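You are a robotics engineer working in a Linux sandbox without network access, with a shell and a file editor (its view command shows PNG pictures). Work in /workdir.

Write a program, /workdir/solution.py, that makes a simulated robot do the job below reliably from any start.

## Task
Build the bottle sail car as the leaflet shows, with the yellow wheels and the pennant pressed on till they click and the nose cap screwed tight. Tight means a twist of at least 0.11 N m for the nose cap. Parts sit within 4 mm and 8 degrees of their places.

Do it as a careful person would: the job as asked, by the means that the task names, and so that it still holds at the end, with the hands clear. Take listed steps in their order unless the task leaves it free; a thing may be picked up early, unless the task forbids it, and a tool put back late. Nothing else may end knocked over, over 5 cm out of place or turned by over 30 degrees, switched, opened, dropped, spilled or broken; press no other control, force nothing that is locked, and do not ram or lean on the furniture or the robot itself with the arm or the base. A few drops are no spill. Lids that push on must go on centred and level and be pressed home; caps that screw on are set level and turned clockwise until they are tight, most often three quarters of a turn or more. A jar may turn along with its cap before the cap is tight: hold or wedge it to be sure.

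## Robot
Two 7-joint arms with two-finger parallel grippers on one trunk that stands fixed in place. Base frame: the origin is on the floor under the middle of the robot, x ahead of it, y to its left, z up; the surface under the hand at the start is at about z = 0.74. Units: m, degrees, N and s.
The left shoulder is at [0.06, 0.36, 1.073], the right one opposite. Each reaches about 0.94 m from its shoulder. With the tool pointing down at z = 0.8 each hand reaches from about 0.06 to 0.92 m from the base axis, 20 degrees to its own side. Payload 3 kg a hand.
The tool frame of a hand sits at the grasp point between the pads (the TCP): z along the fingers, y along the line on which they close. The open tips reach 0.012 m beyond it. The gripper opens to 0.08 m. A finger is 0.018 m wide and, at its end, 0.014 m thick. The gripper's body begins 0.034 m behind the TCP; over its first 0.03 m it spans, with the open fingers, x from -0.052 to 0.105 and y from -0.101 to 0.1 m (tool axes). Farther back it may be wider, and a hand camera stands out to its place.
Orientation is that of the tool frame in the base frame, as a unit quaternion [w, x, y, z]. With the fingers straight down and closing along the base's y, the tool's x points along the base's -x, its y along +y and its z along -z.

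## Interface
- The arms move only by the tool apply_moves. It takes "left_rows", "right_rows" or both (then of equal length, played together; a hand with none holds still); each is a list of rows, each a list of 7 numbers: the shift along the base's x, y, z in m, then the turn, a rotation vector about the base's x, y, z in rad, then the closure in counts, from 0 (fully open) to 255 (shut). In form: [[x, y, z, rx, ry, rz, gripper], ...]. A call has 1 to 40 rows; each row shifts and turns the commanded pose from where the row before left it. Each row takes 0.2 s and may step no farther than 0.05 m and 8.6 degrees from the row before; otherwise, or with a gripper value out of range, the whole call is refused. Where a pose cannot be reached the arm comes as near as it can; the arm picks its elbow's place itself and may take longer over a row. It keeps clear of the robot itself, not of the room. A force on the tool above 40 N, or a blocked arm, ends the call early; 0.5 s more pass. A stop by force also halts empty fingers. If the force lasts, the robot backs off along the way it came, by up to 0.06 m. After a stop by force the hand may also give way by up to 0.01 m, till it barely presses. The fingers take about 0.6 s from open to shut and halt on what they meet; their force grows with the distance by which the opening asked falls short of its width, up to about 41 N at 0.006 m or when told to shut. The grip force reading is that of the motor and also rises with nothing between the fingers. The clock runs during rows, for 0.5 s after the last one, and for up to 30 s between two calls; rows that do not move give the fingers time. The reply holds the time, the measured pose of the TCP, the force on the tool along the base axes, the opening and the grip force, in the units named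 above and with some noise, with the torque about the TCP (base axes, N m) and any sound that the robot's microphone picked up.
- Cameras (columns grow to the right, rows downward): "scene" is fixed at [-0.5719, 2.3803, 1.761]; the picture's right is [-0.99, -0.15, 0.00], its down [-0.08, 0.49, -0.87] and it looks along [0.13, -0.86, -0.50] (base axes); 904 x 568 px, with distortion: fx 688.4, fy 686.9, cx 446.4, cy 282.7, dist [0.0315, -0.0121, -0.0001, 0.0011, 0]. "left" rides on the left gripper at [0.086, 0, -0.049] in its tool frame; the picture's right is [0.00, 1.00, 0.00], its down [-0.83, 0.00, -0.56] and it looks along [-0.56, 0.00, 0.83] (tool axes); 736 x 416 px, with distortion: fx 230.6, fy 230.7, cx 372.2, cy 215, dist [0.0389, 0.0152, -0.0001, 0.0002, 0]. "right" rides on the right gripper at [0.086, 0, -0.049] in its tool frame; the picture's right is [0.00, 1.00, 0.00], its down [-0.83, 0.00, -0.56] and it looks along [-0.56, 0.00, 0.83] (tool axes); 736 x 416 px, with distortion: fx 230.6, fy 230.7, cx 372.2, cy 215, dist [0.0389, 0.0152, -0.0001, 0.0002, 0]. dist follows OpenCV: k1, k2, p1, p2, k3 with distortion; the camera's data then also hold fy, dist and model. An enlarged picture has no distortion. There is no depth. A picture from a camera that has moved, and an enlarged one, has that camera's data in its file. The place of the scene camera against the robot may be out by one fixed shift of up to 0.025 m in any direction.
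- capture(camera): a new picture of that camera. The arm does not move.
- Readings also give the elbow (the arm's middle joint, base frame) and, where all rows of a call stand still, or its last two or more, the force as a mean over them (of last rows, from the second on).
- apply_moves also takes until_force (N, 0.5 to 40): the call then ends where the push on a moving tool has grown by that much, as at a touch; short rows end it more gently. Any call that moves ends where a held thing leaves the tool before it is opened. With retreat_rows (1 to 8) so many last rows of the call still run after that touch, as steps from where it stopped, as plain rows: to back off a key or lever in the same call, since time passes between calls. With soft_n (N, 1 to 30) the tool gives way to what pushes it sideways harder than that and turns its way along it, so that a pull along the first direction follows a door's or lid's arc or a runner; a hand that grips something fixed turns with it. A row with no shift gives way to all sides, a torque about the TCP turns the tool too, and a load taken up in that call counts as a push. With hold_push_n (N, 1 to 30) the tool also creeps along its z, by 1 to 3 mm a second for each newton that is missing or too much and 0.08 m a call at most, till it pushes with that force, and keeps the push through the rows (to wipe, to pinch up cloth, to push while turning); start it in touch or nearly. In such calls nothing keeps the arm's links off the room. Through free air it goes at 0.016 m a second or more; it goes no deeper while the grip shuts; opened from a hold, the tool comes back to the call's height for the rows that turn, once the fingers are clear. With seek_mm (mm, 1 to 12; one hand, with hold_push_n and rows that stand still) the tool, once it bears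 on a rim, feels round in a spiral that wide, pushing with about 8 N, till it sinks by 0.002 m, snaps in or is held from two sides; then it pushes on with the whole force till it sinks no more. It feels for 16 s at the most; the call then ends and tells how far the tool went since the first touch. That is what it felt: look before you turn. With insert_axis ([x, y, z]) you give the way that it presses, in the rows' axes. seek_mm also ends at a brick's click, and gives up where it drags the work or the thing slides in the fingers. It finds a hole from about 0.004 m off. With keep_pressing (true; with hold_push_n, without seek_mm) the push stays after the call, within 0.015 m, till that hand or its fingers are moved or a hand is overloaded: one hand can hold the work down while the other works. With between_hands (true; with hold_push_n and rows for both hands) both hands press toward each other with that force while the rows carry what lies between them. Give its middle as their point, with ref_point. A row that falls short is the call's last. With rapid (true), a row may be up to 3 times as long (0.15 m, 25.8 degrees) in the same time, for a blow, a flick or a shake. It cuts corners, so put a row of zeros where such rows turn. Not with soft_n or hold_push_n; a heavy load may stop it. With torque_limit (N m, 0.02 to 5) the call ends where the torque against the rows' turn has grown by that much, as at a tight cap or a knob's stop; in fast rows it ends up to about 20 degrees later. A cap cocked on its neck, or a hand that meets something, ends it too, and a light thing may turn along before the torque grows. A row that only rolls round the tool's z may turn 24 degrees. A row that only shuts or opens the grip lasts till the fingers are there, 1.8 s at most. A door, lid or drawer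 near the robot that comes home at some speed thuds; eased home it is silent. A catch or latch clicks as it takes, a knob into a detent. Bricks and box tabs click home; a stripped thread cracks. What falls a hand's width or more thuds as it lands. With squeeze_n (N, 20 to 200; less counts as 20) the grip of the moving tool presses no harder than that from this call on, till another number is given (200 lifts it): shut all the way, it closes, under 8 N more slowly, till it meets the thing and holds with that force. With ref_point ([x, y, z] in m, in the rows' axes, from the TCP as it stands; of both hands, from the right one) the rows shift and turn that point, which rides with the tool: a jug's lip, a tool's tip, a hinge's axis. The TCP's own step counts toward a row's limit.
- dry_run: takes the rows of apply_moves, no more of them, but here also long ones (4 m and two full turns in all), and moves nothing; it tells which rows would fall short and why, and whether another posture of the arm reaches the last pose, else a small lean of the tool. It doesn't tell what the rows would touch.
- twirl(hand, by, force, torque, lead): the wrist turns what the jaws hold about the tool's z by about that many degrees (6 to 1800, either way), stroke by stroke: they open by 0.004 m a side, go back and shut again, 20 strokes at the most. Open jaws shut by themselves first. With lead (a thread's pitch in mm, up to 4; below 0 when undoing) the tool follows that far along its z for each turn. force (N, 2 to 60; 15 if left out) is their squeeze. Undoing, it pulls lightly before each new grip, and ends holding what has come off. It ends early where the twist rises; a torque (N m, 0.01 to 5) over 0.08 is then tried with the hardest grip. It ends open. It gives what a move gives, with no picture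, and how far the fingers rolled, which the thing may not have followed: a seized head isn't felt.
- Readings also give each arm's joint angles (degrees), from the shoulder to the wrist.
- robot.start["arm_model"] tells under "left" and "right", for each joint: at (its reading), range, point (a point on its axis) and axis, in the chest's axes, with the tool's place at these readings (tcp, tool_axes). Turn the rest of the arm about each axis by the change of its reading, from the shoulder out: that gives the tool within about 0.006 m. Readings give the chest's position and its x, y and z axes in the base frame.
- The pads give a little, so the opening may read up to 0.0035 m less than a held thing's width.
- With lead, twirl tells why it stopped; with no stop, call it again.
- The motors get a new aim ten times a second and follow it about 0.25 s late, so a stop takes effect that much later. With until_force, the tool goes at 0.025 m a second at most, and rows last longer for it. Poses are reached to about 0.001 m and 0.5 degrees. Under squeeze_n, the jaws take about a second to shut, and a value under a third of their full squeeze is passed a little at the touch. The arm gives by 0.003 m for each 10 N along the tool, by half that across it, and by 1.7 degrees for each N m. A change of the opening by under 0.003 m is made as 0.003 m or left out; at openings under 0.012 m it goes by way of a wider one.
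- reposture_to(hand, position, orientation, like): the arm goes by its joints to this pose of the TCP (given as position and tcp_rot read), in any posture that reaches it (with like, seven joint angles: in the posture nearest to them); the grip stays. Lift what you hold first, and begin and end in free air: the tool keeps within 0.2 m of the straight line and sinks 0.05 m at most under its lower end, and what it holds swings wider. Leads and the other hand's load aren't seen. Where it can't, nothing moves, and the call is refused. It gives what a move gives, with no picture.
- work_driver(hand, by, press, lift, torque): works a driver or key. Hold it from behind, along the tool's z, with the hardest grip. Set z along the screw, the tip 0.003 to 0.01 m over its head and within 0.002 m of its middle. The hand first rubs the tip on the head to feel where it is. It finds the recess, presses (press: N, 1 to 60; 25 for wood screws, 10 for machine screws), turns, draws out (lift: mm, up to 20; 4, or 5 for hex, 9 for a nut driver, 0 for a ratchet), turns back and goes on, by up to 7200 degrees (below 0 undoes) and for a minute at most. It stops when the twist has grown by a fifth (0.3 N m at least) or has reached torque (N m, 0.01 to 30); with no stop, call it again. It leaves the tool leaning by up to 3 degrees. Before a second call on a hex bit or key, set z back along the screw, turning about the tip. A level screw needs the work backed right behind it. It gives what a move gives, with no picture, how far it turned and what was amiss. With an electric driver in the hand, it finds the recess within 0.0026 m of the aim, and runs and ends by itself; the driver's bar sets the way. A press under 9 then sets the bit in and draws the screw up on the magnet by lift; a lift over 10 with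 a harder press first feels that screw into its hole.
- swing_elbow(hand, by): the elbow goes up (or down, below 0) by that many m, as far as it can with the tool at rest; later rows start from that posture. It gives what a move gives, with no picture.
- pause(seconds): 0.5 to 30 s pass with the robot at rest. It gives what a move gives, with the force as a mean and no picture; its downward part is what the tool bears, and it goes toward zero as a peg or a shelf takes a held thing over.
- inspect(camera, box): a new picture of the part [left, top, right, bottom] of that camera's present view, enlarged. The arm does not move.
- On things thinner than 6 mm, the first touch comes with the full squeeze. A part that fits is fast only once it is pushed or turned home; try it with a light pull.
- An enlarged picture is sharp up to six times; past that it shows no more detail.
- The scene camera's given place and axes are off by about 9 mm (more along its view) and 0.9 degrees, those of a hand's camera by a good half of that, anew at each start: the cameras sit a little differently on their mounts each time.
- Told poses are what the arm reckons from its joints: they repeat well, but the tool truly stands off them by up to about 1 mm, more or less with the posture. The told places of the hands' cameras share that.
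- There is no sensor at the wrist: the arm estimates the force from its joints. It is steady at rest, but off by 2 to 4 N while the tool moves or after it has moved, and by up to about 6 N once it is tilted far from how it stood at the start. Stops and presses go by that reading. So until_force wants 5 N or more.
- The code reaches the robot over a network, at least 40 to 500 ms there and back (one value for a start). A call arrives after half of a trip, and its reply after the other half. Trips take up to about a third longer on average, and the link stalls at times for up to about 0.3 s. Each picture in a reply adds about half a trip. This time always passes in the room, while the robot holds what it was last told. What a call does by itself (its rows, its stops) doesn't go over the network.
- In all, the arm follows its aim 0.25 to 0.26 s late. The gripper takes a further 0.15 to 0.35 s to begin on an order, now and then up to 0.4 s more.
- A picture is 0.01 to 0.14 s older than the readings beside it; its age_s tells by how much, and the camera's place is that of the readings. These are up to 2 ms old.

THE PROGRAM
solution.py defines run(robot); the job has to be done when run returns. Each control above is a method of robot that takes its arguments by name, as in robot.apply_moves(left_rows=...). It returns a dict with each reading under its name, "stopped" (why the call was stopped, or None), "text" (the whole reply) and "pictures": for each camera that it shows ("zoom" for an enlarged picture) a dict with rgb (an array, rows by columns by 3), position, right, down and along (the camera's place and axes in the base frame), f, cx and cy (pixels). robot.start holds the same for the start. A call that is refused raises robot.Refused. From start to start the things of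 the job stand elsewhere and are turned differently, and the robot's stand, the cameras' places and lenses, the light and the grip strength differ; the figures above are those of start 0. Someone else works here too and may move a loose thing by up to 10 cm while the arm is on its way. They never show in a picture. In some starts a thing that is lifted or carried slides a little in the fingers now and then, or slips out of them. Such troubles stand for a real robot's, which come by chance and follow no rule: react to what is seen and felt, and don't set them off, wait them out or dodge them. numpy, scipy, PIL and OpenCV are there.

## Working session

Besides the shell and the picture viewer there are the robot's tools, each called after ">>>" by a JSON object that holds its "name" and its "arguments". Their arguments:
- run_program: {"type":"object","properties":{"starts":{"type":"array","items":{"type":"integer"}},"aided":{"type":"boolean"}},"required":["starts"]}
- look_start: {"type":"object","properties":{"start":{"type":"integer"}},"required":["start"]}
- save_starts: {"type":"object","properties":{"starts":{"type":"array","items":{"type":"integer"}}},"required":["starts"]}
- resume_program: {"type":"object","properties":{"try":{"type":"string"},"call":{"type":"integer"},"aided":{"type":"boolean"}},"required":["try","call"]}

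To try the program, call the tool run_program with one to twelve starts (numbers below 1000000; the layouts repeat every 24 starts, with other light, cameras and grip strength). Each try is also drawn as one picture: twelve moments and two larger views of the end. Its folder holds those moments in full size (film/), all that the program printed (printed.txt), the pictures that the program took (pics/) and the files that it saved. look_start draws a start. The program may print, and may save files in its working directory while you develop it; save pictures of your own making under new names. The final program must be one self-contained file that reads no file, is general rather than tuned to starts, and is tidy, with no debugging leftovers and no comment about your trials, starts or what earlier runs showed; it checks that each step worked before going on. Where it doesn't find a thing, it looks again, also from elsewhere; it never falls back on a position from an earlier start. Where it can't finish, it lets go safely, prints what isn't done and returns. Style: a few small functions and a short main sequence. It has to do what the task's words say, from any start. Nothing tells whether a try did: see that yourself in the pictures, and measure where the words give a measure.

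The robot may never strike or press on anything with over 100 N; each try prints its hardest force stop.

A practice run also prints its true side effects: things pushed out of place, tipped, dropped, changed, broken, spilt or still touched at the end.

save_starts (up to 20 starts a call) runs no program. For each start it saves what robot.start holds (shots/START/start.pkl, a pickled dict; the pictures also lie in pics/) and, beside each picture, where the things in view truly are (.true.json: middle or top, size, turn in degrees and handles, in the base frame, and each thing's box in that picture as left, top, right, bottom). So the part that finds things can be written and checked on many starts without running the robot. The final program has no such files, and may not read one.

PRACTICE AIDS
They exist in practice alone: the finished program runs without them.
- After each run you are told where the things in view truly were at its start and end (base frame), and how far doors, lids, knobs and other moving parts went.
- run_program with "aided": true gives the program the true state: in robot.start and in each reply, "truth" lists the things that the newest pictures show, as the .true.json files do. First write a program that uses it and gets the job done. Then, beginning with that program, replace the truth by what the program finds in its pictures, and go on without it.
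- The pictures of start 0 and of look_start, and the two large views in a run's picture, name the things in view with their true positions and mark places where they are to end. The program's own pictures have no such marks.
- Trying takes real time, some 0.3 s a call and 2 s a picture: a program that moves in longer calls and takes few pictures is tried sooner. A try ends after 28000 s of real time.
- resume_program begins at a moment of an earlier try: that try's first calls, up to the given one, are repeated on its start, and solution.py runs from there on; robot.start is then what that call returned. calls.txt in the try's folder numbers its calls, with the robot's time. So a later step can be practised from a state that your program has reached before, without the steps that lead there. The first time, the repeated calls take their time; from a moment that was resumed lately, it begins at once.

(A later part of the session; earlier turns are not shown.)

```bash
cd /workdir; cat src/c_vision.py src/d_arms.py
```

```text
# ---------------------------------------------------------------- seeing

# colour: hue, the hue's half range, least and greatest saturation
COLOURS = {"teal": (184, 20, 0.3, 2), "wood": (36, 17, 0.2, 0.62), "paper": (0, 999, -1, 0.17), "red": (0, 13, 0.4, 2),
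           "yellow": (48, 9, 0.56, 2), "pink": (338, 14, 0.35, 2), "purple": (272, 22, 0.25, 2),
           "orange": (22, 9, 0.6, 2), "blue": (216, 15, 0.32, 2), "white": (0, 999, -1, 0.17)}
TABLE_TINT = np.array([0.475, 0.5, 0.54])
SWELL = 0.25  # how much thicker or thinner than its model a thing may look


def likeness(rgb, colour):
    """How well pixels match a colour, from 0 to 1. "dark" and "bright" are judged along each row."""
    hue, saturation, value = cv2.split(cv2.cvtColor(rgb, cv2.COLOR_RGB2HSV))
    if colour in ("dark", "bright"):
        low, high = value.min(axis=1, keepdims=True), value.max(axis=1, keepdims=True)
        return (high - value if colour == "dark" else value - low) / (high - low + 0.03)
    if colour not in COLOURS:
        return np.full_like(value, 0.5)
    middle, half, least, greatest = COLOURS[colour]
    margins = [(half - np.abs((hue - middle + 180) % 360 - 180)) / 6, (saturation - least) / 0.1,
               (greatest - saturation) / 0.1, (value - 0.62) / 0.1 if colour == "paper" else (value - 0.07) / 0.04]
    return np.prod(np.clip(np.add(margins, 0.5), 0, 1), axis=0)


class View:
    """A picture without distortion, its camera, and the solids that may block the view."""

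    def __init__(self, picture, mount=np.eye(4), gains=np.ones(3), blockers=()):
        self.rgb = (picture["rgb"] * gains / 255).astype(np.float32)
        self.told = shift(*1000 * np.array(picture["position"]))
        self.told[:3, :3] = Rotation.from_matrix(
            np.c_[picture["right"], picture["down"], picture["along"]]).as_matrix()
        self.camera = self.mounted = self.told @ mount
        self.f, self.centre = picture["f"], np.array([picture["cx"], picture["cy"]])
        self.blockers = list(blockers)
        self.masks = {}

    def pixels(self, points):
        local = moved(inv(self.camera), points)
        return self.f * local[..., :2] / local[..., 2:].clip(min=5) + self.centre

    def scale(self, points):
        """Pixels to the mm at these points."""
        return self.f / moved(inv(self.camera), points)[..., 2].clip(min=5)

    def ray(self, pixel):
        return self.camera[:3, :3] @ np.r_[(np.array(pixel) - self.centre) / self.f, 1]

    def at_height(self, pixel, z):
        eye, ray = place_of(self.camera), self.ray(pixel)
        return eye + ray * (z - eye[2]) / min(ray[2], -1e-3)

    def within(self, pixels, border=0):
        return ((pixels > border) & (pixels < np.array(self.rgb.shape[1::-1]) - 1 - border)).all(axis=-1)

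    def mask(self, colour):
        if colour not in self.masks:
            self.masks[colour] = likeness(self.rgb, colour)
        return self.masks[colour]

    def sample(self, image, points):
        return cv2.remap(image, self.pixels(points).astype(np.float32), None, cv2.INTER_LINEAR)

    def paint(self, bodies, shrink, colour=None):
        """A shrunk picture that is 1 where the bodies would show, or where they would show a colour."""
        canvas = np.zeros(np.array(self.rgb.shape[:2]) // shrink, np.float32)
        shapes = [(moved(pose, solid.corners), solid.colour) for solid, pose in bodies if solid.colour != "crease"]
        for corners, own in sorted(shapes, key=lambda s: -np.linalg.norm(s[0].mean(axis=0) - place_of(self.camera))):
            hull = cv2.convexHull((16 * ((self.pixels(corners) + 0.5) / shrink - 0.5)).astype(np.int32))
            cv2.fillConvexPoly(canvas, hull, float(colour in (None, own)), shift=4)
        return canvas

    def hidden(self, points, bodies):
        """Which of the points lie behind one of the bodies, given as (solid, pose)."""
        hidden = np.zeros(len(points), bool)
        pixels = self.pixels(points)
        for solid, pose in bodies:
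            spread = self.pixels(moved(pose, solid.corners))
            near = ((pixels > spread.min(axis=0)) & (pixels < spread.max(axis=0))).all(axis=1) & ~hidden
            if near.any():
                back = inv(pose)
                hidden[near] = solid.hides(moved(back, place_of(self.camera)), moved(back, points[near]))
        return hidden


def outline(view, solid, pose):
    """Points on a solid's outline in a view (in its own frame), and the outward normals there."""
    pixels = view.pixels(moved(pose, solid.corners))
    ring = cv2.convexHull(pixels.astype(np.float32), returnPoints=False)[:, 0]
    ring = np.r_[ring, ring[0]]
    sides = np.diff(pixels[ring], axis=0)
    lengths = np.linalg.norm(sides, axis=1) + 1e-9
    ends = np.cumsum(lengths)
    along = np.linspace(0, ends[-1], int(np.clip(ends[-1] / 5, 12, 200)), endpoint=False) + 0.01
    side = np.searchsorted(ends, along).clip(max=len(ends) - 1)
    rest = ((ends[side] - along) / lengths[side])[:, None]
    points = solid.corners[ring[side]] * rest + solid.corners[ring[side + 1]] * (1 - rest)
    return points, sides[side][:, ::-1] * (1, -1) / lengths[side, None]


def find_edges(view, pixels, normals, colour, reach):
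    """The likeliest edge of that colour along each normal, within reach pixels: offset and strength."""
    stride = max(1.0, reach / 24)
    offsets = np.arange(-int(reach / stride) - 4, int(reach / stride) + 5) * stride
    grid = pixels[:, None] + offsets[:, None] * normals[:, None]
    tangents = normals[:, None, ::-1] * (1, -1)
    rows = sum(cv2.remap(view.rgb, (grid + k * tangents).astype(np.float32), None, cv2.INTER_LINEAR,
                         borderMode=cv2.BORDER_REPLICATE) for k in (-1.5, 0, 1.5)) / 3
    like, tone = likeness(rows, colour), np.sqrt(rows)
    slope = np.linalg.norm(tone[:, 5:-3] - tone[:, 3:-5], axis=2)
    inside = np.maximum(like[:, :-8], like[:, 2:-6])
    outside = np.minimum(like[:, 8:], like[:, 6:-2])
    strength = slope / (slope + 0.06) * (0.12 + inside) * (1.2 - outside) / 1.34
    if colour == "orange":  # the stars on the label have edges too
        strength *= 1 - 0.8 * np.maximum.accumulate(like[:, :7:-1], axis=1)[:, ::-1]
    peaks = (slope[:, 1:-1] >= slope[:, :-2]) & (slope[:, 1:-1] >= slope[:, 2:])
    offsets = offsets[5:-5]
    best = (strength[:, 1:-1] * peaks * np.exp(-0.7 * (offsets / reach) ** 2)).argmax(axis=1)
    index = np.arange(len(best))
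    before, peak, after = (slope[index, best + k] for k in range(3))
    fraction = np.clip(0.5 * (after - before) / (2 * peak - before - after + 1e-6), -0.5, 0.5)
    return offsets[best] + fraction * stride, strength[index, best + 1] * peaks[index, best]


class Match:
    """The visible outline of a thing in a view, paired with the edges found within reach (mm) of it."""

    def __init__(self, view, thing, reach, bodies):
        solids, pose = [solid for solid in thing.kind.shape if solid.colour], thing.pose
        if thing.kind is BOTTLE and isinstance(thing.carrier, Hand):  # seen so close, its clear ends mislead
            solids = solids[:1]
        points, normals = zip(*(outline(view, solid, pose) for solid in solids))
        colours = np.repeat([solid.colour for solid in solids], [len(p) for p in points])
        points, normals = np.vstack(points), np.vstack(normals)
        world = moved(pose, points)
        seen = view.within(view.pixels(world), 6)
        if seen.any():
            seen[seen] = ~view.hidden(world[seen], view.blockers + bodies)
        self.view, self.thing = view, thing
        self.points, self.normals, self.colours = points[seen], normals[seen], colours[seen]
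        self.scale = float(np.median(view.scale(world)))
        pixels = view.pixels(world[seen])
        self.offsets, self.strengths = np.zeros((2, len(pixels)))
        for colour in set(self.colours):
            some = self.colours == colour
            self.offsets[some], self.strengths[some] = find_edges(
                view, pixels[some], self.normals[some], colour, max(3.0, reach * self.scale))
        self.found = pixels + self.offsets[:, None] * self.normals
        self.slack = max(0.5, 0.2 * self.scale, 0.3 * reach * self.scale)
        self.weights = 120 * self.strengths / max(len(pixels), 60)

    def misses(self, swell):
        """How far the outline, swollen by so many mm, now lies from the edges, in units of the slack."""
        away = self.view.pixels(moved(self.thing.pose, self.points)) - self.found
        return ((away * self.normals).sum(axis=1) + swell * self.scale) / self.slack

    def support(self):
        """How much of the outline lies right on an edge, strong edges counting most."""
        near = np.exp(-(self.offsets / self.slack) ** 2 / 4)
        return (self.strengths ** 0.5 * near).sum() / max(len(near), 60)

    def hits(self, colour=None):
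        """For each point of the outline, or of its part in one colour: does it lie on an edge?"""
        on_edge = (np.abs(self.offsets) < max(1.2, 0.6 * self.scale)) & (self.strengths > 0.2)
        some = self.colours == colour
        return on_edge[some] if some.sum() >= 12 else on_edge


def shows(view, thing, scene, share=0.55):
    """Tells whether enough of a thing's outline, and of its part in the main colour, lies on edges in a view."""
    match = Match(view, thing, 1, [body for each in {thing, *scene} for body in each.bodies()])
    hits = match.hits(thing.kind.colour)
    return len(hits) >= 10 and hits.mean() > share and match.hits().mean() > share - 0.2


def share_of(hits):
    """The share of hits, made smaller where there are few points."""
    return hits.sum() / (len(hits) + 5)


def robust_step(misses, slopes, weights, guess):
    """The change of a guess that cuts the misses most; far ones count for little and the guess is kept small."""
    step = np.zeros_like(guess)
    for softness in np.geomspace(9, 1, 15):
        trust = slopes.T * weights / (1 + (misses + slopes @ step) ** 2 / softness)
        step = -np.linalg.solve(trust @ slopes + np.eye(len(guess)), trust @ misses + guess)
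    return step


def fit(doubts, views, scene, reaches, loose, play, wider=None):
    """Moves things to where they fit the views best. Tells the support, and for each thing its hits.

    doubts gives for each thing a frame, and by how much it may be off along and about that frame's axes.
    Edges are sought within each of the reaches in turn, and then, if the first thing fits poorly, with a wider
    doubt for it; a later search has to do clearly better to count.
    The cameras of the loose views may all be off by one same motion, of about the size of play.
    """
    starts = [(thing, thing.offset, thing.offset @ inv(thing.pose) @ about) for thing, (about, _) in doubts.items()]

    def misses(guess, sizes, matches=()):
        motions, swells = guess.reshape(-1, 7)[:, :6] * sizes, dict(zip(doubts, SWELL * guess[6::7]))
        for (thing, offset, about), motion in zip(starts, motions):
            thing.offset = about @ screw(motion) @ inv(about) @ offset
        for view in loose:
            view.camera = view.mounted @ screw(motions[-1])
        return np.concatenate([[]] + [match.misses(swells[match.thing]) for match in matches])

    def search(reach, sizes):
        guess = np.zeros(7 * len(sizes))
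        for share in (1, 1, 0.6, 0.35, 0.2, 0.1, 0):
            misses(guess, sizes)
            bodies = [body for thing in {*scene, *doubts} for body in thing.bodies()]
            matches = [Match(view, thing, max(1.0, reach * share), bodies) for view in views for thing in doubts]
            if share:
                now, weights = misses(guess, sizes, matches), np.concatenate([match.weights for match in matches])
                slopes = [misses(guess + nudge, sizes, matches) - now for nudge in 0.01 * np.eye(len(guess))]
                guess = guess + robust_step(now, np.array(slopes).T / 0.01, weights, guess)
        hits = [max((np.concatenate([match.hits(colour) for match in matches if match.thing is thing])
                     for colour in (thing.kind.colour, None)), key=share_of) for thing in doubts]
        return sum(match.support() for match in matches), hits, guess, sizes

    best, sizes = None, [size for _, size in doubts.values()] + [play] * bool(loose)
    for first, bar in ((sizes[0], 1.08), (wider, 1.12)):
        if best is None or wider is not None and share_of(best[1][0]) < 0.82:
            for reach in reaches:
                found = search(reach, np.array([first] + sizes[1:]))
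                best = found if best is None or found[0] > bar * best[0] else best
    misses(*best[2:])
    return best[:2]


# ---------------------------------------------------------------- arms

class Kinematics:
    """An arm's joints, for many postures at once."""
    EASY = np.array([15.0, 15, 5, 110, 0, 55, -45])

    def __init__(self, model, chest):
        self.zero = np.array(model["at"])
        self.low, self.high = np.array(model["range"]).T
        self.low[3] = 30
        self.points = moved(chest, 1000 * np.array(model["point"]))
        self.axes = np.array([unit(chest[:3, :3] @ axis) for axis in model["axis"]])
        self.twists = np.zeros((7, 4, 4))
        self.twists[:, :3, :3] = np.cross(np.eye(3), self.axes[:, None])
        self.twists[:, :3, 3] = np.cross(self.points, self.axes)
        tool = shift(*1000 * np.array(model["tcp"]))
        tool[:3, :3] = Rotation.from_matrix(np.array(model["tool_axes"]).T).as_matrix()
        self.tool = chest @ tool

    def forward(self, postures):
        """The tool poses, and every joint's point and axis."""
        angles = np.radians(postures - self.zero)[..., None, None]
        chain = np.eye(4) + np.sin(angles) * self.twists + (1 - np.cos(angles)) * (self.twists @ self.twists)
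        for joint in range(1, 7):
            chain[:, joint] = chain[:, joint - 1] @ chain[:, joint]
        joints = chain[..., :3, :3] @ np.stack([self.points, self.axes], axis=-1)
        return chain[:, 6] @ self.tool, joints[..., 0] + place_of(chain), joints[..., 1]

    def elbow(self, posture):
        return self.forward(posture[None])[1][0, 3]

    def improve(self, postures, goals, pull=0):
        """Postures nearer to some tool poses by the least motion, and their misses. Pull draws them to an easy one."""
        tools, points, axes = self.forward(postures)
        twist = Rotation.from_matrix(goals[:, :3, :3] @ tools[:, :3, :3].transpose(0, 2, 1)).as_rotvec()
        error = np.hstack([(place_of(goals) - place_of(tools)) / 300, twist])[..., None]
        rates = np.concatenate([np.cross(axes, place_of(tools)[:, None] - points) / 300, axes], axis=2)
        back = rates @ np.linalg.inv(rates.transpose(0, 2, 1) @ rates + 0.004 * np.eye(6))
        ease = np.radians((self.EASY - postures) * (0, 0, 0.3, 0, 0.15, 0, 0) * pull)[..., None]
        change = np.degrees(ease + back @ (error - rates.transpose(0, 2, 1) @ ease))[..., 0]
        postures = postures + change / np.maximum(1, np.abs(change).max(axis=1, keepdims=True) / 25)
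        postures[:, :6] = postures[:, :6].clip(self.low[:6], self.high[:6])
        return postures, np.linalg.norm(error[..., 0], axis=1)

    def track(self, posture, tools):
        """The postures that the robot goes through when it follows some tool poses."""
        for tool in tools:
            for _ in range(2):
                posture = self.improve(posture[None], tool[None])[0][0]
            yield posture

    def solve(self, goals):
        """Easy postures for tool poses, and the strain of each: infinite where it can't be reached."""
        goals = np.reshape(goals, (-1, 4, 4))
        postures = np.tile(self.EASY, (len(goals), 1))
        own = self.forward(postures[:1])[0][0, :3, :3].T @ goals[:, :3, :3]
        sense = np.sign(self.axes[6] @ self.tool[:3, 2])
        postures[:, 6] += sense * np.degrees(np.arctan2(own[:, 1, 0] - own[:, 0, 1], own[:, 0, 0] + own[:, 1, 1]))
        for iteration in range(18):
            postures, misses = self.improve(postures, goals, iteration < 12)
        postures[:, 6] = (postures[:, 6] - self.EASY[6] + 180) % 360 + self.EASY[6] - 180
        room = np.minimum(postures - self.low, self.high - postures)
        strain = (np.clip(1 - room / 40, 0, 1) ** 2).sum(axis=1) + 0.3 * (postures[:, 4] / 90) ** 2
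        strain += np.clip(1 - np.abs(postures[:, 5]) / 20, 0, 1)  # a straight wrist turns unpredictably
        reached = (misses < 0.005) & (room.min(axis=1) > 7)
        return postures, np.where(reached, strain, np.inf)


LENS = shift(86, 0, -49) @ turn(y=-34.2) @ turn(z=90)
UNTRUED, TRUED = np.array([[6, 6, 12, 0.7, 0.7, 0.7], [2, 2, 2, 0.25, 0.25, 0.25]])  # how far a camera may be off
SAG = 14  # how far an elbow may sink before it is raised again; left alone it strays out sideways
HAND_BODY = [box((-22, 22), (-104, 104), (-107, -33)), box((-56, -20), (-21, 21), (-82, -40)),
             box((20, 110), (-16, 16), (-84, -43)), rod(52, -260, -107, sides=8)]


@functools.lru_cache(None)
def fingers(width):
    """The fingers' solids at an opening, in the tool frame."""
    tip, shank = ((0, 12), (13, 12), (0, -8), (15, -8)), ((1, -8), (15, -8), (10, -34), (27, -34))
    return [Solid([(x, side * (width / 2 + y), z) for x in (-9, 9) for y, z in profile])
            for profile in (tip, shank) for side in (-1, 1)]


class Hand:
    """One arm with its gripper and its camera."""

    def __init__(self, cell, side):
        self.cell, self.side, self.outward = cell, side, 1 if side == "left" else -1
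        chest = shift(*1000 * np.array(cell.reply["chest position"]))
        self.arm = Kinematics(cell.robot.start["arm_model"][side], chest)
        self.closure, self.gains, self.way_back, self.shunned = 0, np.ones(3), None, []
        self.mount, self.play = np.eye(4), UNTRUED
        self.read()

    def read(self):
        reply, side = self.cell.reply, self.side
        self.pose = shift(*1000 * np.array(reply[side + "_position"]))
        self.pose[:3, :3] = Rotation.from_quat(np.roll(reply[side + "_tcp_rot"], -1)).as_matrix()
        self.posture = np.array(reply[side + "_joint angles"])
        self.width = 1000 * reply[side + "_width"]
        self.force, self.torque = np.array(reply[side + "_ft_force"]), np.array(reply[side + "_torque"])

    @property
    def other(self):
        return next(hand for hand in self.cell.hands if hand is not self)

    @property
    def load(self):
        return [thing for thing in self.cell.things if thing.rides(self)]

    @property
    def held(self):
        return next((thing for thing in self.cell.things if thing.carrier is self), None)

    @property
    def eye(self):
        return place_of(self.pose @ LENS)

    def sees(self, point):
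        x, y, z = moved(inv(self.pose @ LENS), point)
        return abs(x) < 1.45 * z and abs(y) < 0.82 * z

    def rows(self, poses):
        poses = [self.pose] + list(poses)
        return [[*map(float, step_between(a, b) * np.repeat([1e-3, np.pi / 180], 3)), self.closure]
                for a, b in zip(poses, poses[1:])]

    def can_follow(self, poses):
        """Asks the robot whether the arm would get through some poses."""
        rows = self.rows(poses[::-int(np.ceil(len(poses) / 40))][::-1])
        return "fall short" not in self.cell.ask("dry_run", **{self.side + "_rows": rows})["text"]

    def follow(self, poses, **options):
        """Moves through poses, one to a row. Returns why it was stopped, if it was."""
        rows = self.rows(poses)
        for first in range(0, len(rows), 40):
            self.cell.call("apply_moves", **{self.side + "_rows": rows[first:first + 40]}, **options)
            if self.cell.reply["stopped"]:
                return self.cell.reply["stopped"]
        return None

    def go(self, goal, length=20.0, angle=5.0, **options):
        return self.follow(line(self.pose, goal, length, angle), **options)

    def sag(self, posture, tool):
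        """How much lower the elbow is in a posture than in the easy one for that tool pose."""
        return self.arm.elbow(self.arm.solve(tool)[0][0])[2] - self.arm.elbow(posture)[2]

    def raise_elbow(self):
        if (sag := self.sag(self.posture, self.pose)) > SAG / 2:
            self.cell.call("swing_elbow", hand=self.side, by=float(sag) / 1000)

    def set_jaws(self, width, **options):
        self.closure = int(np.clip(round(255 * (1 - width / 80)), 0, 255))
        self.follow([self.pose], **options)

    def view(self, points=None, margin=12):
        """A picture of all that the camera sees, or an enlarged one of some points with a margin round them."""
        size = np.array([736, 416])
        window = np.r_[0, 0, size]
        if points is not None:
            local = moved(inv(self.pose @ LENS @ self.mount), np.atleast_2d(points))
            local = np.vstack([local + margin * step for step in (X, -X, Y, -Y)])
            flat = local[:, :2] / local[:, 2:].clip(min=10)
            pixels = (230 * flat * (1 + 0.04 * (flat ** 2).sum(axis=1, keepdims=True)) + size / 2).clip(0, size)
            half = size / 2 * max(1 / 6, *np.ptp(pixels, axis=0) / size)
            middle = ((pixels.min(axis=0) + pixels.max(axis=0)) / 2).clip(half, size - half)
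            window = np.r_[middle - half, middle + half]
        picture = self.cell.ask("inspect", camera=self.side, box=[int(round(n)) for n in window])["pictures"]["zoom"]
        blockers = [(solid, hand.pose) for hand in self.cell.hands for solid in fingers(round(hand.width))]
        return View(picture, self.mount, self.gains, blockers + [(solid, self.other.pose) for solid in HAND_BODY])


class Cell:
    """The robot and the things that it knows of."""

    def __init__(self, robot):
        self.robot, self.reply = robot, robot.start
        self.things, self.lost = [], [Thing(kind, np.eye(4)) for kind in KIT]
        self.built = {"chassis": self.lost[KIT.index(CHASSIS)]}
        self.table, self.table_half, self.clicks, self.shunned, self.ready = np.eye(4), 2000.0, 0, [], False
        self.hands = self.left, self.right = Hand(self, "left"), Hand(self, "right")

    def ask(self, control, **arguments):
        try:
            return getattr(self.robot, control)(**arguments)
        except self.robot.Refused as refusal:
            raise Trouble(f"the robot refused {control}: {refusal}") from refusal

    def call(self, control, **arguments):
        """Makes a move and takes in the readings, the sounds and any slip."""
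        self.reply = self.ask(control, **arguments)
        self.clicks += any(sound in (self.reply.get("heard") or "") for sound in ("snap", "click"))
        for hand in self.hands:
            hand.read()
        stop = self.reply["stopped"] or ""
        for hand in self.hands:
            if "left the tool" in stop and f"{hand.side} hand" in stop:
                if hand.held:
                    self.lose(hand.held)
                raise Trouble(f"something slipped out of the {hand.side} hand")

    @property
    def car(self):
        return self.built["chassis"]

    @property
    def free_hands(self):
        return [hand for hand in self.hands if not hand.held]

    def seat_pose(self, seat):
        return self.built[seat.base].pose @ seat.pose

    def group(self, thing):
        """A thing and all that rides on it."""
        return [thing] + [other for other in self.built.values() if other.rides(thing)]

    def lose(self, thing):
        thing.ride(None)
        self.things = [other for other in self.things if other not in self.group(thing)]
        self.lost.append(thing)

    def note(self, thing):
        self.lost.remove(thing)
        self.things += self.group(thing)

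    def all(self, kind):
        return [thing for thing in self.things if thing.kind is kind]

    def floor(self, points, margin=2):
        """The height of the table or the parts board under points; the boards count a margin wider."""
        heights = np.full(np.shape(points)[:-1], TABLE)
        for board in self.all(BOARD):
            heights[(np.abs(moved(inv(board.pose), points)[..., :2]) - margin < (125, 120)).all(axis=-1)] = TABLE + 9
        return heights

    def inset(self, points):
        """How far points lie within the table's near edge, and within its ends."""
        local = moved(inv(self.table), points)
        return local[..., 0], self.table_half - np.abs(local[..., 1])
```

```bash
cd /workdir; cat src/e_planning.py
```

```text
# ---------------------------------------------------------------- planning

MIDDLE = np.array([600.0, 0.0])  # where both hands reach best
MEETING = (620, 0, 900)  # where one hand takes a thing from the other
OPENING, NARROW = 18, 9  # how much wider than a thing the jaws are when they come to it
LOOKOUTS = [(440, 380, 1080, -20), (440, 380, 1080, 0), (480, 170, 1090, 0), (620, 440, 1090, -50), (760, 400, 1120, -90)]
ELBOW_ROOM = np.repeat([100, 76, 54, 30], [4, 2, 3, 3])  # round each of these balls the robot lets no other arm in
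WALL_ROOM = (80, 95, 110, 125, 72, 72)  # round the balls of the forearm, at the table's ends
STROKE = 40  # how far the cap can be turned at a time above the deck


def arm_balls(arm, posture, tool):
    """The middles of balls along an arm: six for forearm and wrist, and then the hand's."""
    _, (points,), (axes,) = arm.forward(posture[None])
    elbow, wrist = points[3], points[5]
    return np.vstack([wrist + np.outer((0.25, 0.5, 0.75, 1), elbow - wrist), wrist + np.outer((50, -50), axes[5]),
                      moved(tool, [(0, 0, -130), (0, 0, -180), (0, 0, -230), (0, -70, -70), (0, 0, -70), (0, 70, -70)])])


class Room:
    """Tells how far a hand, at some opening and with some load, would be from everything else.

    beside is the stance of the other arm, or None if that arm will be out of the way.
    """

    def __init__(self, hand, width, beside, load=(), ignore=(), extra=()):
        ignore = [*hand.load, *ignore, *(() if beside else hand.other.load)]
        things = [thing for thing in hand.cell.things if thing not in ignore] + list(extra)
        self.hand, self.balls = hand, np.full((len(ELBOW_ROOM), 3), 1e4)
        points = np.vstack([np.zeros(3)] + [thing.skin for thing in things])
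        if beside:
            self.balls = arm_balls(hand.other.arm, beside.posture, beside.pose)
            points = np.vstack([points, moved(beside.pose, hand_skin(round(beside.width)))])
        solids = fingers(round(width)) + HAND_BODY
        solids += [box(*np.c_[thing.kind.corners.min(axis=0), thing.kind.corners.max(axis=0)],
                       pose=inv(hand.pose) @ thing.pose) for thing in load]
        self.corners = np.vstack([solid.corners for solid in solids])
        self.planes = np.vstack([solid.planes for solid in solids])
        self.firsts = np.cumsum([0] + [len(solid.planes) for solid in solids[:-1]])
        self.low, self.high = self.corners.min(axis=0)[:, None] - 30, self.corners.max(axis=0)[:, None] + 30
        self.tree, self.points = cKDTree(points, balanced_tree=False), np.r_[points.T, np.ones((1, len(points)))]

    def at(self, tool, posture):
        corners, balls = moved(tool, self.corners), arm_balls(self.hand.arm, posture, tool)
        cell, arm = self.hand.cell, balls[:6]
        gap = min((corners[:, 2] - cell.floor(corners)).min(), arm[:, 2].min() - TABLE - 62,
                  cell.inset(corners)[1].min() - 10, (cell.inset(arm)[1] - WALL_ROOM).min(),
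                  self.tree.query(arm, distance_upper_bound=120)[0].min() - 62,
                  (np.linalg.norm(balls[:, None] - self.balls, axis=2) - ELBOW_ROOM[:, None] - ELBOW_ROOM).min())
        if gap > 0:
            points = inv(tool)[:3] @ self.points
            points = points[:, ((points > self.low) & (points < self.high)).all(axis=0)]
            heights = np.split(self.planes[:, :3] @ points + self.planes[:, 3:], self.firsts[1:])
            gap = min(gap, *(solid.max(axis=0).min(initial=30) for solid in heights))
        return gap


@functools.lru_cache(None)
def hand_skin(width):
    return np.vstack([solid.skin(7) for solid in fingers(width) + HAND_BODY])


def joint_path(hand, start, posture, goal, goal_posture):
    """Tool poses, a row apart, that take the joints evenly from one posture to another."""
    tools = hand.arm.forward(np.linspace(posture, goal_posture, 80))[0]
    slips = np.linspace(step_between(tools[0], start), step_between(tools[-1], goal), 80)
    path = [start]
    for tool in map(stepped, tools, slips):
        if max(gap_between(path[-1], tool) / (32, 6.3)) > 1:
            path += line(path[-1], tool, 48, 8.4)
    return path[1:] + line(path[-1], goal)


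def route(hand, goal):
    """A clear way to a pose: back along the fingers and up as far as need be, across by the joints, and down.

    It comes in two legs if the elbow has to be raised before the way down.
    """
    arm, room, ends = hand.arm, Room(hand, hand.width, hand.other, hand.load), np.array([hand.pose, goal])
    gaps = np.minimum([room.at(hand.pose, hand.posture), room.at(goal, arm.solve(goal)[0][0])], 10) - 1

    def ending(posture, path, berth):
        checks = np.array([pose for a, b in zip(path, path[1:]) for pose in line(a, b, 20)])
        aways = np.linalg.norm(checks[:, None, :2, 3] - ends[:, :2, 3], axis=2)
        margins = (gaps + 0.15 * (aways - 20).clip(0)).min(axis=1).clip(max=berth)
        for tool, posture, margin in zip(checks, arm.track(posture, checks), margins):
            if room.at(tool, posture) < margin:
                return None
        return posture

    for berth, height, back in itertools.product((22, 6), (0, 30, 80, 150, 230, 320), (0, 50)):
        backs = ends @ shift(z=-back)
        tops = [shift(z=max(0, backs[:, 2, 3].min() + height - pose[2, 3])) @ pose for pose in backs]
        (easy,), (strain,) = arm.solve(tops[1])
        if np.isinf(strain) or gaps[1] < -3:
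            continue
        across = line(ends[0], backs[0], 30) + line(backs[0], tops[0], 30) + tops[:1]
        across += joint_path(hand, tops[0], list(arm.track(hand.posture, across))[-1], tops[1], easy)
        down = tops[1:] + line(tops[1], backs[1], 30) + line(backs[1], goal, 30)
        if (posture := ending(hand.posture, across, berth)) is not None:
            sags = hand.sag(posture, tops[1]) > SAG
            if ending(easy if sags else posture, down, berth) is not None and hand.can_follow(across + down):
                return [across, down] if sags else [across + down]
    return None


def travel(hand, goal, legs=None):
    """Takes a hand to a pose. If there is no way, the other hand makes room, unless it is holding something."""
    legs, other = legs or route(hand, goal), hand.other
    if not legs and other.closure < 255 and (away := route(other, lookout_pose(other))):
        travel(other, lookout_pose(other), away)
        legs = route(hand, goal)
    stop = None if legs else "there is no clear way"
    for number, leg in enumerate(legs or ()):
        if number and not stop:
            hand.raise_elbow()
        stop = stop or hand.follow(leg + leg[-1:] * 2)
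    if stop or max(gap_between(hand.pose, goal) / (4, 2)) > 1:
        hand.shunned.append(goal)
        raise Trouble(f"the {hand.side} hand did not arrive: {stop}")


def lookout_pose(hand, lookout=LOOKOUTS[0]):
    x, y, z, towards = lookout
    return pointing((x, y * hand.outward, z), towards * hand.outward, 10, camera_over=False)


def park(hand, lookout=LOOKOUTS[0]):
    """Takes a hand out of the way, to where its camera overlooks the table."""
    if max(gap_between(hand.pose, lookout_pose(hand, lookout))) > 4:
        travel(hand, lookout_pose(hand, lookout))


def vantages(hand, point, distance, avoid=(), elevations=(30, 45, 65), targets=()):
    """Poses from which the camera sees a point, the best first: unblocked and unlike the eyes to avoid."""
    tools = []
    for azimuth, elevation, off_axis in itertools.product(range(0, 360, 20), elevations, (10, 30, 50)):
        frame = shift(*point) @ turn(z=azimuth) @ turn(y=elevation - 90 + off_axis) @ DOWN
        tools.append(frame @ turn(y=-off_axis) @ shift(z=-distance) @ turn(y=off_axis) @ shift(*-place_of(LENS)))
    postures, costs = hand.arm.solve(tools)
    eyes = place_of(np.array(tools) @ LENS)
    costs += np.abs(postures - hand.posture).max(axis=1) / 400
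    for eye in avoid:
        costs += 2 * ((eyes - point) @ unit(eye - point) / distance) ** 2
    bodies = [body for thing in hand.cell.things if thing not in targets for body in thing.bodies()]
    bodies += [(solid, hand.other.pose) for solid in fingers(round(hand.other.width)) + HAND_BODY]
    marks = point + 8 * np.vstack([np.eye(3), -np.eye(3)[:2]])
    room = Room(hand, hand.width, hand.other, hand.load)
    usable = [i for i in np.argsort(costs)[:60] if costs[i] < np.inf and room.at(tools[i], postures[i]) > 20]
    for i in usable:
        costs[i] += 5 * np.any([solid.hides(moved(inv(pose), eyes[i]), moved(inv(pose), marks))
                                for solid, pose in bodies], axis=0).mean()
    return [tools[i] for i in sorted(usable, key=costs.__getitem__)]


def take_vantage(hand, point, distance, **wishes):
    """Brings the camera to a place from where it sees a point. Tells whether there was one."""
    for tool in vantages(hand, point, distance, **wishes)[:4]:
        if legs := route(hand, tool):
            travel(hand, tool, legs)
            return True
    return False


Grip = collections.namedtuple("Grip", "tool width cost")
Stance = collections.namedtuple("Stance", "pose posture width")
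Plan = collections.namedtuple("Plan", "cost hand width opening start end goal", defaults=(None,) * 6)


@functools.lru_cache(None)
def grips(kind):
    """The ways to hold a part with nothing but the pads touching it: the tool's pose in the part's frame."""
    offsets = np.array([(0, 0), (0, 4), (0, 8), (3, 2), (-3, 2), (6, 7), (-6, 7), (0, 11.5 if kind is FIN else 10)])
    shifts, ways = np.c_[offsets[:, 0], 0 * offsets[:, 0], -offsets[:, 1]], []
    costs = 0.04 * np.abs(offsets).sum(axis=1) + (offsets[:, 1] > 8)
    for (middle, closing, width, cost), tilt, flip in itertools.product(
            kind.pinches, range(0, 360, 10), (0,) if kind.spins else (0, 180)):
        tool = shift(*middle) @ swung(np.eye(4), Y, closing) @ turn(y=tilt) @ turn(z=flip)
        clear, skin = np.ones(len(shifts), bool), moved(inv(tool), kind.skin)
        for solid in fingers(width + 4) + HAND_BODY:
            near = skin[solid.distance(skin) < 14]
            clear[clear] = (solid.distance(near - shifts[clear, None]) > 1.4).all(axis=1)
        ways += [Grip(tool @ shift(*shifts[i]), width, cost + costs[i]) for i in np.flatnonzero(clear)]
    return ways


def grips_on(thing):
    """The ways to hold a thing. If it is in a hand, the last one is the way it is held."""
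    if not isinstance(thing.carrier, Hand):
        return grips(thing.kind)
    tool = inv(thing.offset)
    spin = turn(z=90 - heading(tool[:, 1])) if thing.kind.spins else np.eye(4)
    return grips(thing.kind) + [Grip(spin @ tool, round(thing.carrier.width + 1), 0)]


def alike_poses(kind, pose):
    """The poses in which a part would look and sit the same."""
    if not kind.spins:
        return np.array([pose])
    level = heading(pose[2, :2]) if abs(pose[2, 2]) < 0.99 else 0
    return np.array([pose @ turn(z=level + spin) for spin in range(0, 360, 15)])


def apart(poses, pose):
    """The distances and the angles between many poses and one."""
    cosines = ((poses[..., :3, :3] * pose[:3, :3]).sum(axis=(-2, -1)) - 1) / 2
    return np.linalg.norm(place_of(poses) - place_of(pose), axis=-1), np.degrees(np.arccos(cosines.clip(-1, 1)))


def shyness(poses, shunned):
    """An extra cost for poses that are near ones where something went wrong."""
    return sum(1.5 * (distances < 60) * (angles < 14) for distances, angles in (apart(poses, pose) for pose in shunned))


class Reach:
    """What it costs to have a hand on a thing at some pose, for each of the thing's grips.

    There the jaws are wider than the thing by opening, and the tool is near the pose like, if that is given.
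    The empty hand comes and goes along its fingers, the thing along way. The car may by then be in car_pose,
    and the other arm in the stance beside.
    """

    def __init__(self, hand, thing, pose, opening=OPENING, like=None, way=45 * Z, car_pose=None, beside=None, cost=0.0):
        self.hand, self.pose, self.opening, self.way, self.grips = hand, pose, opening, way, grips_on(thing)
        self.tools = alike_poses(thing.kind, pose)[None] @ np.array([grip.tool for grip in self.grips])[:, None]
        tilts = np.degrees(np.arccos(-self.tools[..., 2, 2].clip(-1, 1)))
        corners = np.vstack([solid.corners for solid in fingers(min(grip.width for grip in self.grips)) + HAND_BODY])
        usable = (tilts < 95) & ((self.tools[..., 2, :3] @ corners.T).min(axis=2) + self.tools[..., 2, 3] > TABLE)
        costs = cost + 0.3 * (tilts / 45) ** 2 + 2 * self.tools[..., 2, 1] ** 2 + shyness(self.tools, hand.shunned)
        costs += (hand.outward * (250 * self.tools[..., 1, 2] - self.tools[..., 1, 3]) / 170).clip(0)  # wrist across
        if like is not None:
            distances, angles = apart(self.tools, like)
            usable, costs = usable & (distances < 14) & (angles < 17), costs + (angles / 12) ** 2
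        elif beside is None and hand.other.held not in (None, thing):
            beside = hand.other
        self.costs, self.unsolved = np.where(usable, costs, np.inf), usable
        self.postures = np.zeros((*tilts.shape, 7))
        car = [] if car_pose is None else list(hand.cell.built.values())
        extra = [Thing(each.kind, car_pose @ inv(car[0].pose) @ each.pose) for each in car]
        self.rooms = functools.lru_cache(None)(lambda width: [
            Room(hand, min(80, width + opening), beside, ignore=[thing] + car, extra=extra + left)
            for left in ([Thing(thing.kind, pose)], [])])
        self.best = functools.lru_cache(None)(self.best)

    def least(self, wanted=False):
        """A lower bound on the cost of each grip. For the wanted grips it includes the arm's strain."""
        fresh = self.unsolved & np.reshape(wanted, (-1, 1))
        if fresh.any():
            self.postures[fresh], strains = self.hand.arm.solve(self.tools[fresh])
            self.costs[fresh] += strains
            self.unsolved &= ~fresh
        return self.costs.min(axis=1)

    def best(self, index):
        """The cost of a grip with the room round it taken into account, and the tool's pose for it."""
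        best, (full, empty) = (np.inf, None), self.rooms(self.grips[index].width)
        for spin in np.argsort(self.costs[index]):
            cost, tool, posture = self.costs[index, spin], self.tools[index, spin], self.postures[index, spin]
            if cost >= best[0]:
                break
            gap = full.at(tool, posture)
            cost += 0.25 * max(0, 4 - gap)
            if gap > 0.8 and cost < best[0] and all(
                    room.at(shift(*share * way) @ tool, posture) > 0.8 for share in (0.25, 0.55, 1)
                    for room, way in ((full, -45 * tool[:3, 2]), (empty, self.way))):
                best = cost, tool
        return best


class Holding:
    """The reach of a hand that has the thing already."""

    def __init__(self, hand):
        self.hand, self.opening, self.grips = hand, 0, grips_on(hand.held)

    def least(self, wanted=False):
        return np.r_[np.full(len(self.grips) - 1, np.inf), 0]

    def best(self, index):
        return 0, self.hand.pose


def plan_grip(starts, ends):
    """The cheapest grip that serves both at one of the starts and at one of the ends."""
    best = Plan(np.inf)
    for start, end in itertools.product(starts, ends):
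        if start.hand is not end.hand:
            continue
        own = np.array([grip.cost for grip in start.grips])
        hopeful = own + start.least() + end.least() < best.cost
        hopeful &= own + start.least(hopeful) + end.least() < best.cost
        bounds = own + start.least() + end.least(hopeful)
        for index in np.argsort(bounds):
            if bounds[index] >= best.cost:
                break
            if start.best(index)[0] < np.inf:
                (first, pick), (second, place) = start.best(index), end.best(index)
                if own[index] + first + second < best.cost:
                    best = Plan(own[index] + first + second, start.hand, start.grips[index].width, start.opening,
                                pick, place, end.pose)
    return best


def feasible(reaches):
    return any(plan_grip([reach], [reach]).hand for reach in reaches)


def group_points(cell, thing):
    """Points on a thing and on all that rides on it, in its own frame."""
    return moved(inv(thing.pose), np.vstack([np.r_[each.corners, each.skin] for each in cell.group(thing)]))


def settled(cell, thing, pose):
    """The pose that a thing takes, with all that rides on it, when it is set on the table like this."""
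    points = group_points(cell, thing)
    if len(points) > len(thing.kind.corners) + len(thing.kind.skin):
        planes = ConvexHull(points).equations
        depths = -(planes[:, :3] @ thing.kind.middle + planes[:, 3]) / (planes[:, :3] @ -pose[2, :3]).clip(min=1e-6)
        pose = swung(pose, planes[depths.argmin(), :3], -Z)
    return shift(z=cell.floor(moved(pose, thing.kind.middle)) - moved(pose, points)[:, 2].min()) @ pose


def footing(cell, feet, others):
    """How much room there is round footprints (the last axis but one) before other points or the table's rim."""
    feet = np.concatenate([feet[..., :2], 0 * feet[..., :1]], axis=-1)
    gaps = cKDTree(others * (1, 1, 0)).query(feet, distance_upper_bound=150)[0]
    return np.min([gaps, *cell.inset(feet)], axis=0).min(axis=-1)


def free_spots(cell, thing, up, yaw, near=MIDDLE, keep_out=np.zeros((0, 3))):
    """Some places, well apart, where a thing can rest turned so with room round it: a cost and the pose."""
    pose = turn(z=yaw) @ swung(np.eye(4), up, Z) @ shift(*-thing.kind.middle)
    points = moved(pose, group_points(cell, thing))
    foot, height = np.unique((points[:, :2] / 12).round(), axis=0) * 12, np.ptp(points[:, 2])
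    others = np.vstack([other.skin for other in cell.things if other is not thing and not other.rides(thing)]
                       + [keep_out[keep_out[:, 2] < TABLE + height + 40]])
    places = np.array(list(itertools.product(range(440, 840, 15), range(-600, 700, 15))), float)
    places = places[np.linalg.norm(places - near, axis=1) < 450]
    gaps, wanted = footing(cell, places[:, None] + foot, others), 60 + height / 2
    costs = np.linalg.norm(places - near, axis=1) / 250 + 1.8 * (1 - gaps / wanted).clip(0)
    costs[gaps < 14] = np.inf
    for _ in range(5):
        if costs.min() < np.inf:
            place = places[costs.argmin()]
            yield costs.min(), settled(cell, thing, shift(*place) @ pose)
            costs[np.linalg.norm(places - place, axis=1) < 70] = np.inf


def stops_for(cell, thing, ups, **wishes):
    """Free spots for a thing, in each way that it can rest and be turned, the best first."""
    stops = [stop for up in ups for yaw in ((0,) if thing.kind.spins and abs(up[2]) == 1 else range(0, 360, 30))
             for stop in free_spots(cell, thing, up, yaw, **wishes)]
    return sorted(stops, key=lambda stop: stop[0])


def plan_regrip(cell, thing, starts, ends):
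    """Where to set a thing down on the way, so that it can be taken anew with a grip that suits one of the ends."""
    best = Plan(np.inf)
    for cost, pose in stops_for(cell, thing, thing.kind.stops)[:90]:
        if cost + 1.5 >= best.cost:
            break
        there = [Reach(hand, thing, pose) for hand in {reach.hand for reach in starts + ends}]
        plan = plan_grip(starts, there)
        if cost + plan.cost < best.cost:
            cost += plan.cost + plan_grip(there, ends).cost
            best = plan._replace(cost=cost) if cost < best.cost else best
    return best


def plan_meeting(cell, thing, starts, ends):
    """How to hold a thing up, so that the other hand can take it with a grip that suits one of the ends."""
    best = Plan(np.inf)
    givers = [start for start in starts if any(end.hand is start.hand.other for end in ends)]
    for up, yaw in itertools.product([X, -X, Z, -Z] + [Y, -Y] * (not thing.kind.spins), range(0, 360, 45)):
        pose = shift(*MEETING) @ turn(z=yaw) @ swung(np.eye(4), up, Z) @ shift(*-thing.kind.middle)
        for giver in {start.hand for start in givers}:
            plan = plan_grip(givers, [Reach(giver, thing, pose, 12)])
            if plan.cost + 1 < best.cost:
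                stance = Stance(plan.end, giver.arm.solve(plan.end)[0][0], plan.width + 6)
                cost = plan.cost + plan_grip([Reach(giver.other, thing, pose, way=0 * Z, beside=stance)], ends).cost
                best = plan._replace(cost=cost) if cost < best.cost else best
    return best


def plan_rest(cell, thing, starts, near=MIDDLE):
    """Any place near another where a thing can be set down."""
    for _, pose in stops_for(cell, thing, thing.kind.stops + thing.kind.falls, near=near)[:90]:
        plan = plan_grip(starts, [Reach(hand, thing, pose, 12) for hand in {start.hand for start in starts}])
        if plan.hand:
            return plan
    return Plan(np.inf)


def plan_nudge(cell, thing):
    """A level stroke of the shut fingers that pushes a thing to where it has more room."""
    points, middle = thing.skin, moved(thing.pose, thing.kind.spot)
    others = np.vstack([other.skin for other in cell.things if other is not thing and not other.rides(thing)])
    strokes = []
    for towards in range(0, 360, 30):
        way, across = turn(z=towards)[:3, :2].T
        gaps = footing(cell, points + np.multiply.outer((15, 30, 50), way)[:, None], others)
        cost = np.linalg.norm((middle + 50 * way)[:2] - MIDDLE) / 100 - gaps.clip(max=40).sum() / 30
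        path = points[np.abs((points - middle) @ across) < 10]
        behind = middle + (((path - middle) @ way).min() - 18) * way
        for hand, spin, tilt, z in itertools.product(
                cell.hands, range(0, 360, 90), (0, 25), np.arange(TABLE + 14, path[:, 2].max() + 10.5, 3)):
            start = pointing((*behind[:2], z), towards + spin, tilt)
            strokes.append((cost + (z - TABLE) / 20 + tilt / 50, hand, start, shift(*55 * way) @ start))
    rooms = {hand: [Room(hand, 0, None, ignore=left) for left in ([], [thing])] for hand in cell.hands}
    for cost, hand, start, end in sorted(strokes, key=lambda each: each[0] + shyness(each[2], each[1].shunned)):
        full, empty = rooms[hand]
        if all(empty.at(pose, hand.posture) > 1 for pose in [start] + line(start, end, 10)):
            tools = [start, shift(z=20) @ start, shift(z=45) @ start, end]
            postures, strains = hand.arm.solve(tools)
            if strains.max() < np.inf and all(full.at(*each) > 1 for each in zip(tools[:3], postures)):
                return Plan(cost, hand, start=start, end=end)
    return Plan(np.inf)


def work_tools(cell, seats):
    """The hands' poses at the car while some seats are filled, in the chassis' frame."""
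    tools = []
    for seat in seats:
        hand = getattr(cell, seat.side)
        pose = seat.pose if seat.base == "chassis" else SEATS[seat.base].pose @ seat.pose
        motions = [np.eye(4), shift(z=seat.stroke + 20)]
        if seat.kind is CAP:
            motions += [turn(z=STROKE / 2), turn(z=-STROKE / 2)]
        tools += [(hand, pose @ motion @ inv(pose) @ seat.tool) for motion in motions] + [(hand.other, seat.hold)]
    return tools


def stand_of(car):
    """The pose that the car would have, where it is, on all four wheels."""
    return shift(*place_of(car.pose)[:2], TABLE + 21) @ turn(z=heading(car.pose[:3, 0]))


def plan_work_place(cell, seats, yaw):
    """Where the car is to stand while some seats are filled, the room taken up there, and the loose parts in it."""
    tools, car = work_tools(cell, seats), cell.group(cell.car)
    loose = [thing for thing in cell.things if thing.kind in KIT[3:] and thing not in car and not holder_of(cell, thing)]
    body = box((-100, 100), (-44, 44), (-21, 36)).skin(12)
    area = np.vstack([body + (0, side, 0) for side in (-35, 35)] + [moved(tool, hand_skin(50)) for _, tool in tools])
    present = stand_of(cell.car)
    poses = np.array([shift(x, y, TABLE + 21) @ turn(z=yaw + extra) for x in range(520, 800, 20)
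                      for y in range(-160, 200, 20) for extra in range(-30, 31, 15)] + [present])
    gaps = footing(cell, np.array([moved(pose, body[body[:, 2] < -20]) for pose in poses]),
                   np.vstack([thing.skin for thing in cell.things if thing not in loose + car]))
    usable = (gaps > 10) & (cell.floor(place_of(poses)) == TABLE)
    poses, tree = poses[usable], cKDTree(area)
    solved = [hand.arm.solve(poses @ tool) for hand, tool in tools]
    in_way = [[thing for thing in loose if tree.query(moved(inv(pose), thing.corners[::3]), distance_upper_bound=40)[0]
               .min() < 5 + thing.kind.radius / 3] for pose in poses]
    costs = (1 - gaps[usable] / 30).clip(0) + 2 * np.mean([strains for _, strains in solved], axis=0)
    costs += 0.4 * np.array([len(things) for things in in_way]) + 0.8 * (poses != present).any(axis=(1, 2))
    costs += shyness(poses, cell.shunned)
    rooms = {hand: Room(hand, 60, None, ignore=loose + car) for hand in cell.hands}
    best = np.inf, None
    for i in np.argsort(costs):
        if costs[i] >= best[0]:
            break
        gap = min(rooms[hand].at(poses[i] @ tool, postures[i]) for (hand, tool), (postures, _) in zip(tools, solved))
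        if gap > 2:
            best = min(best, (costs[i] + max(0, 1 - gap / 8), i))
    if best[1] is None:
        raise Trouble("there is no place to work on the car")
    return poses[best[1]], moved(poses[best[1]], area), in_way[best[1]]
```

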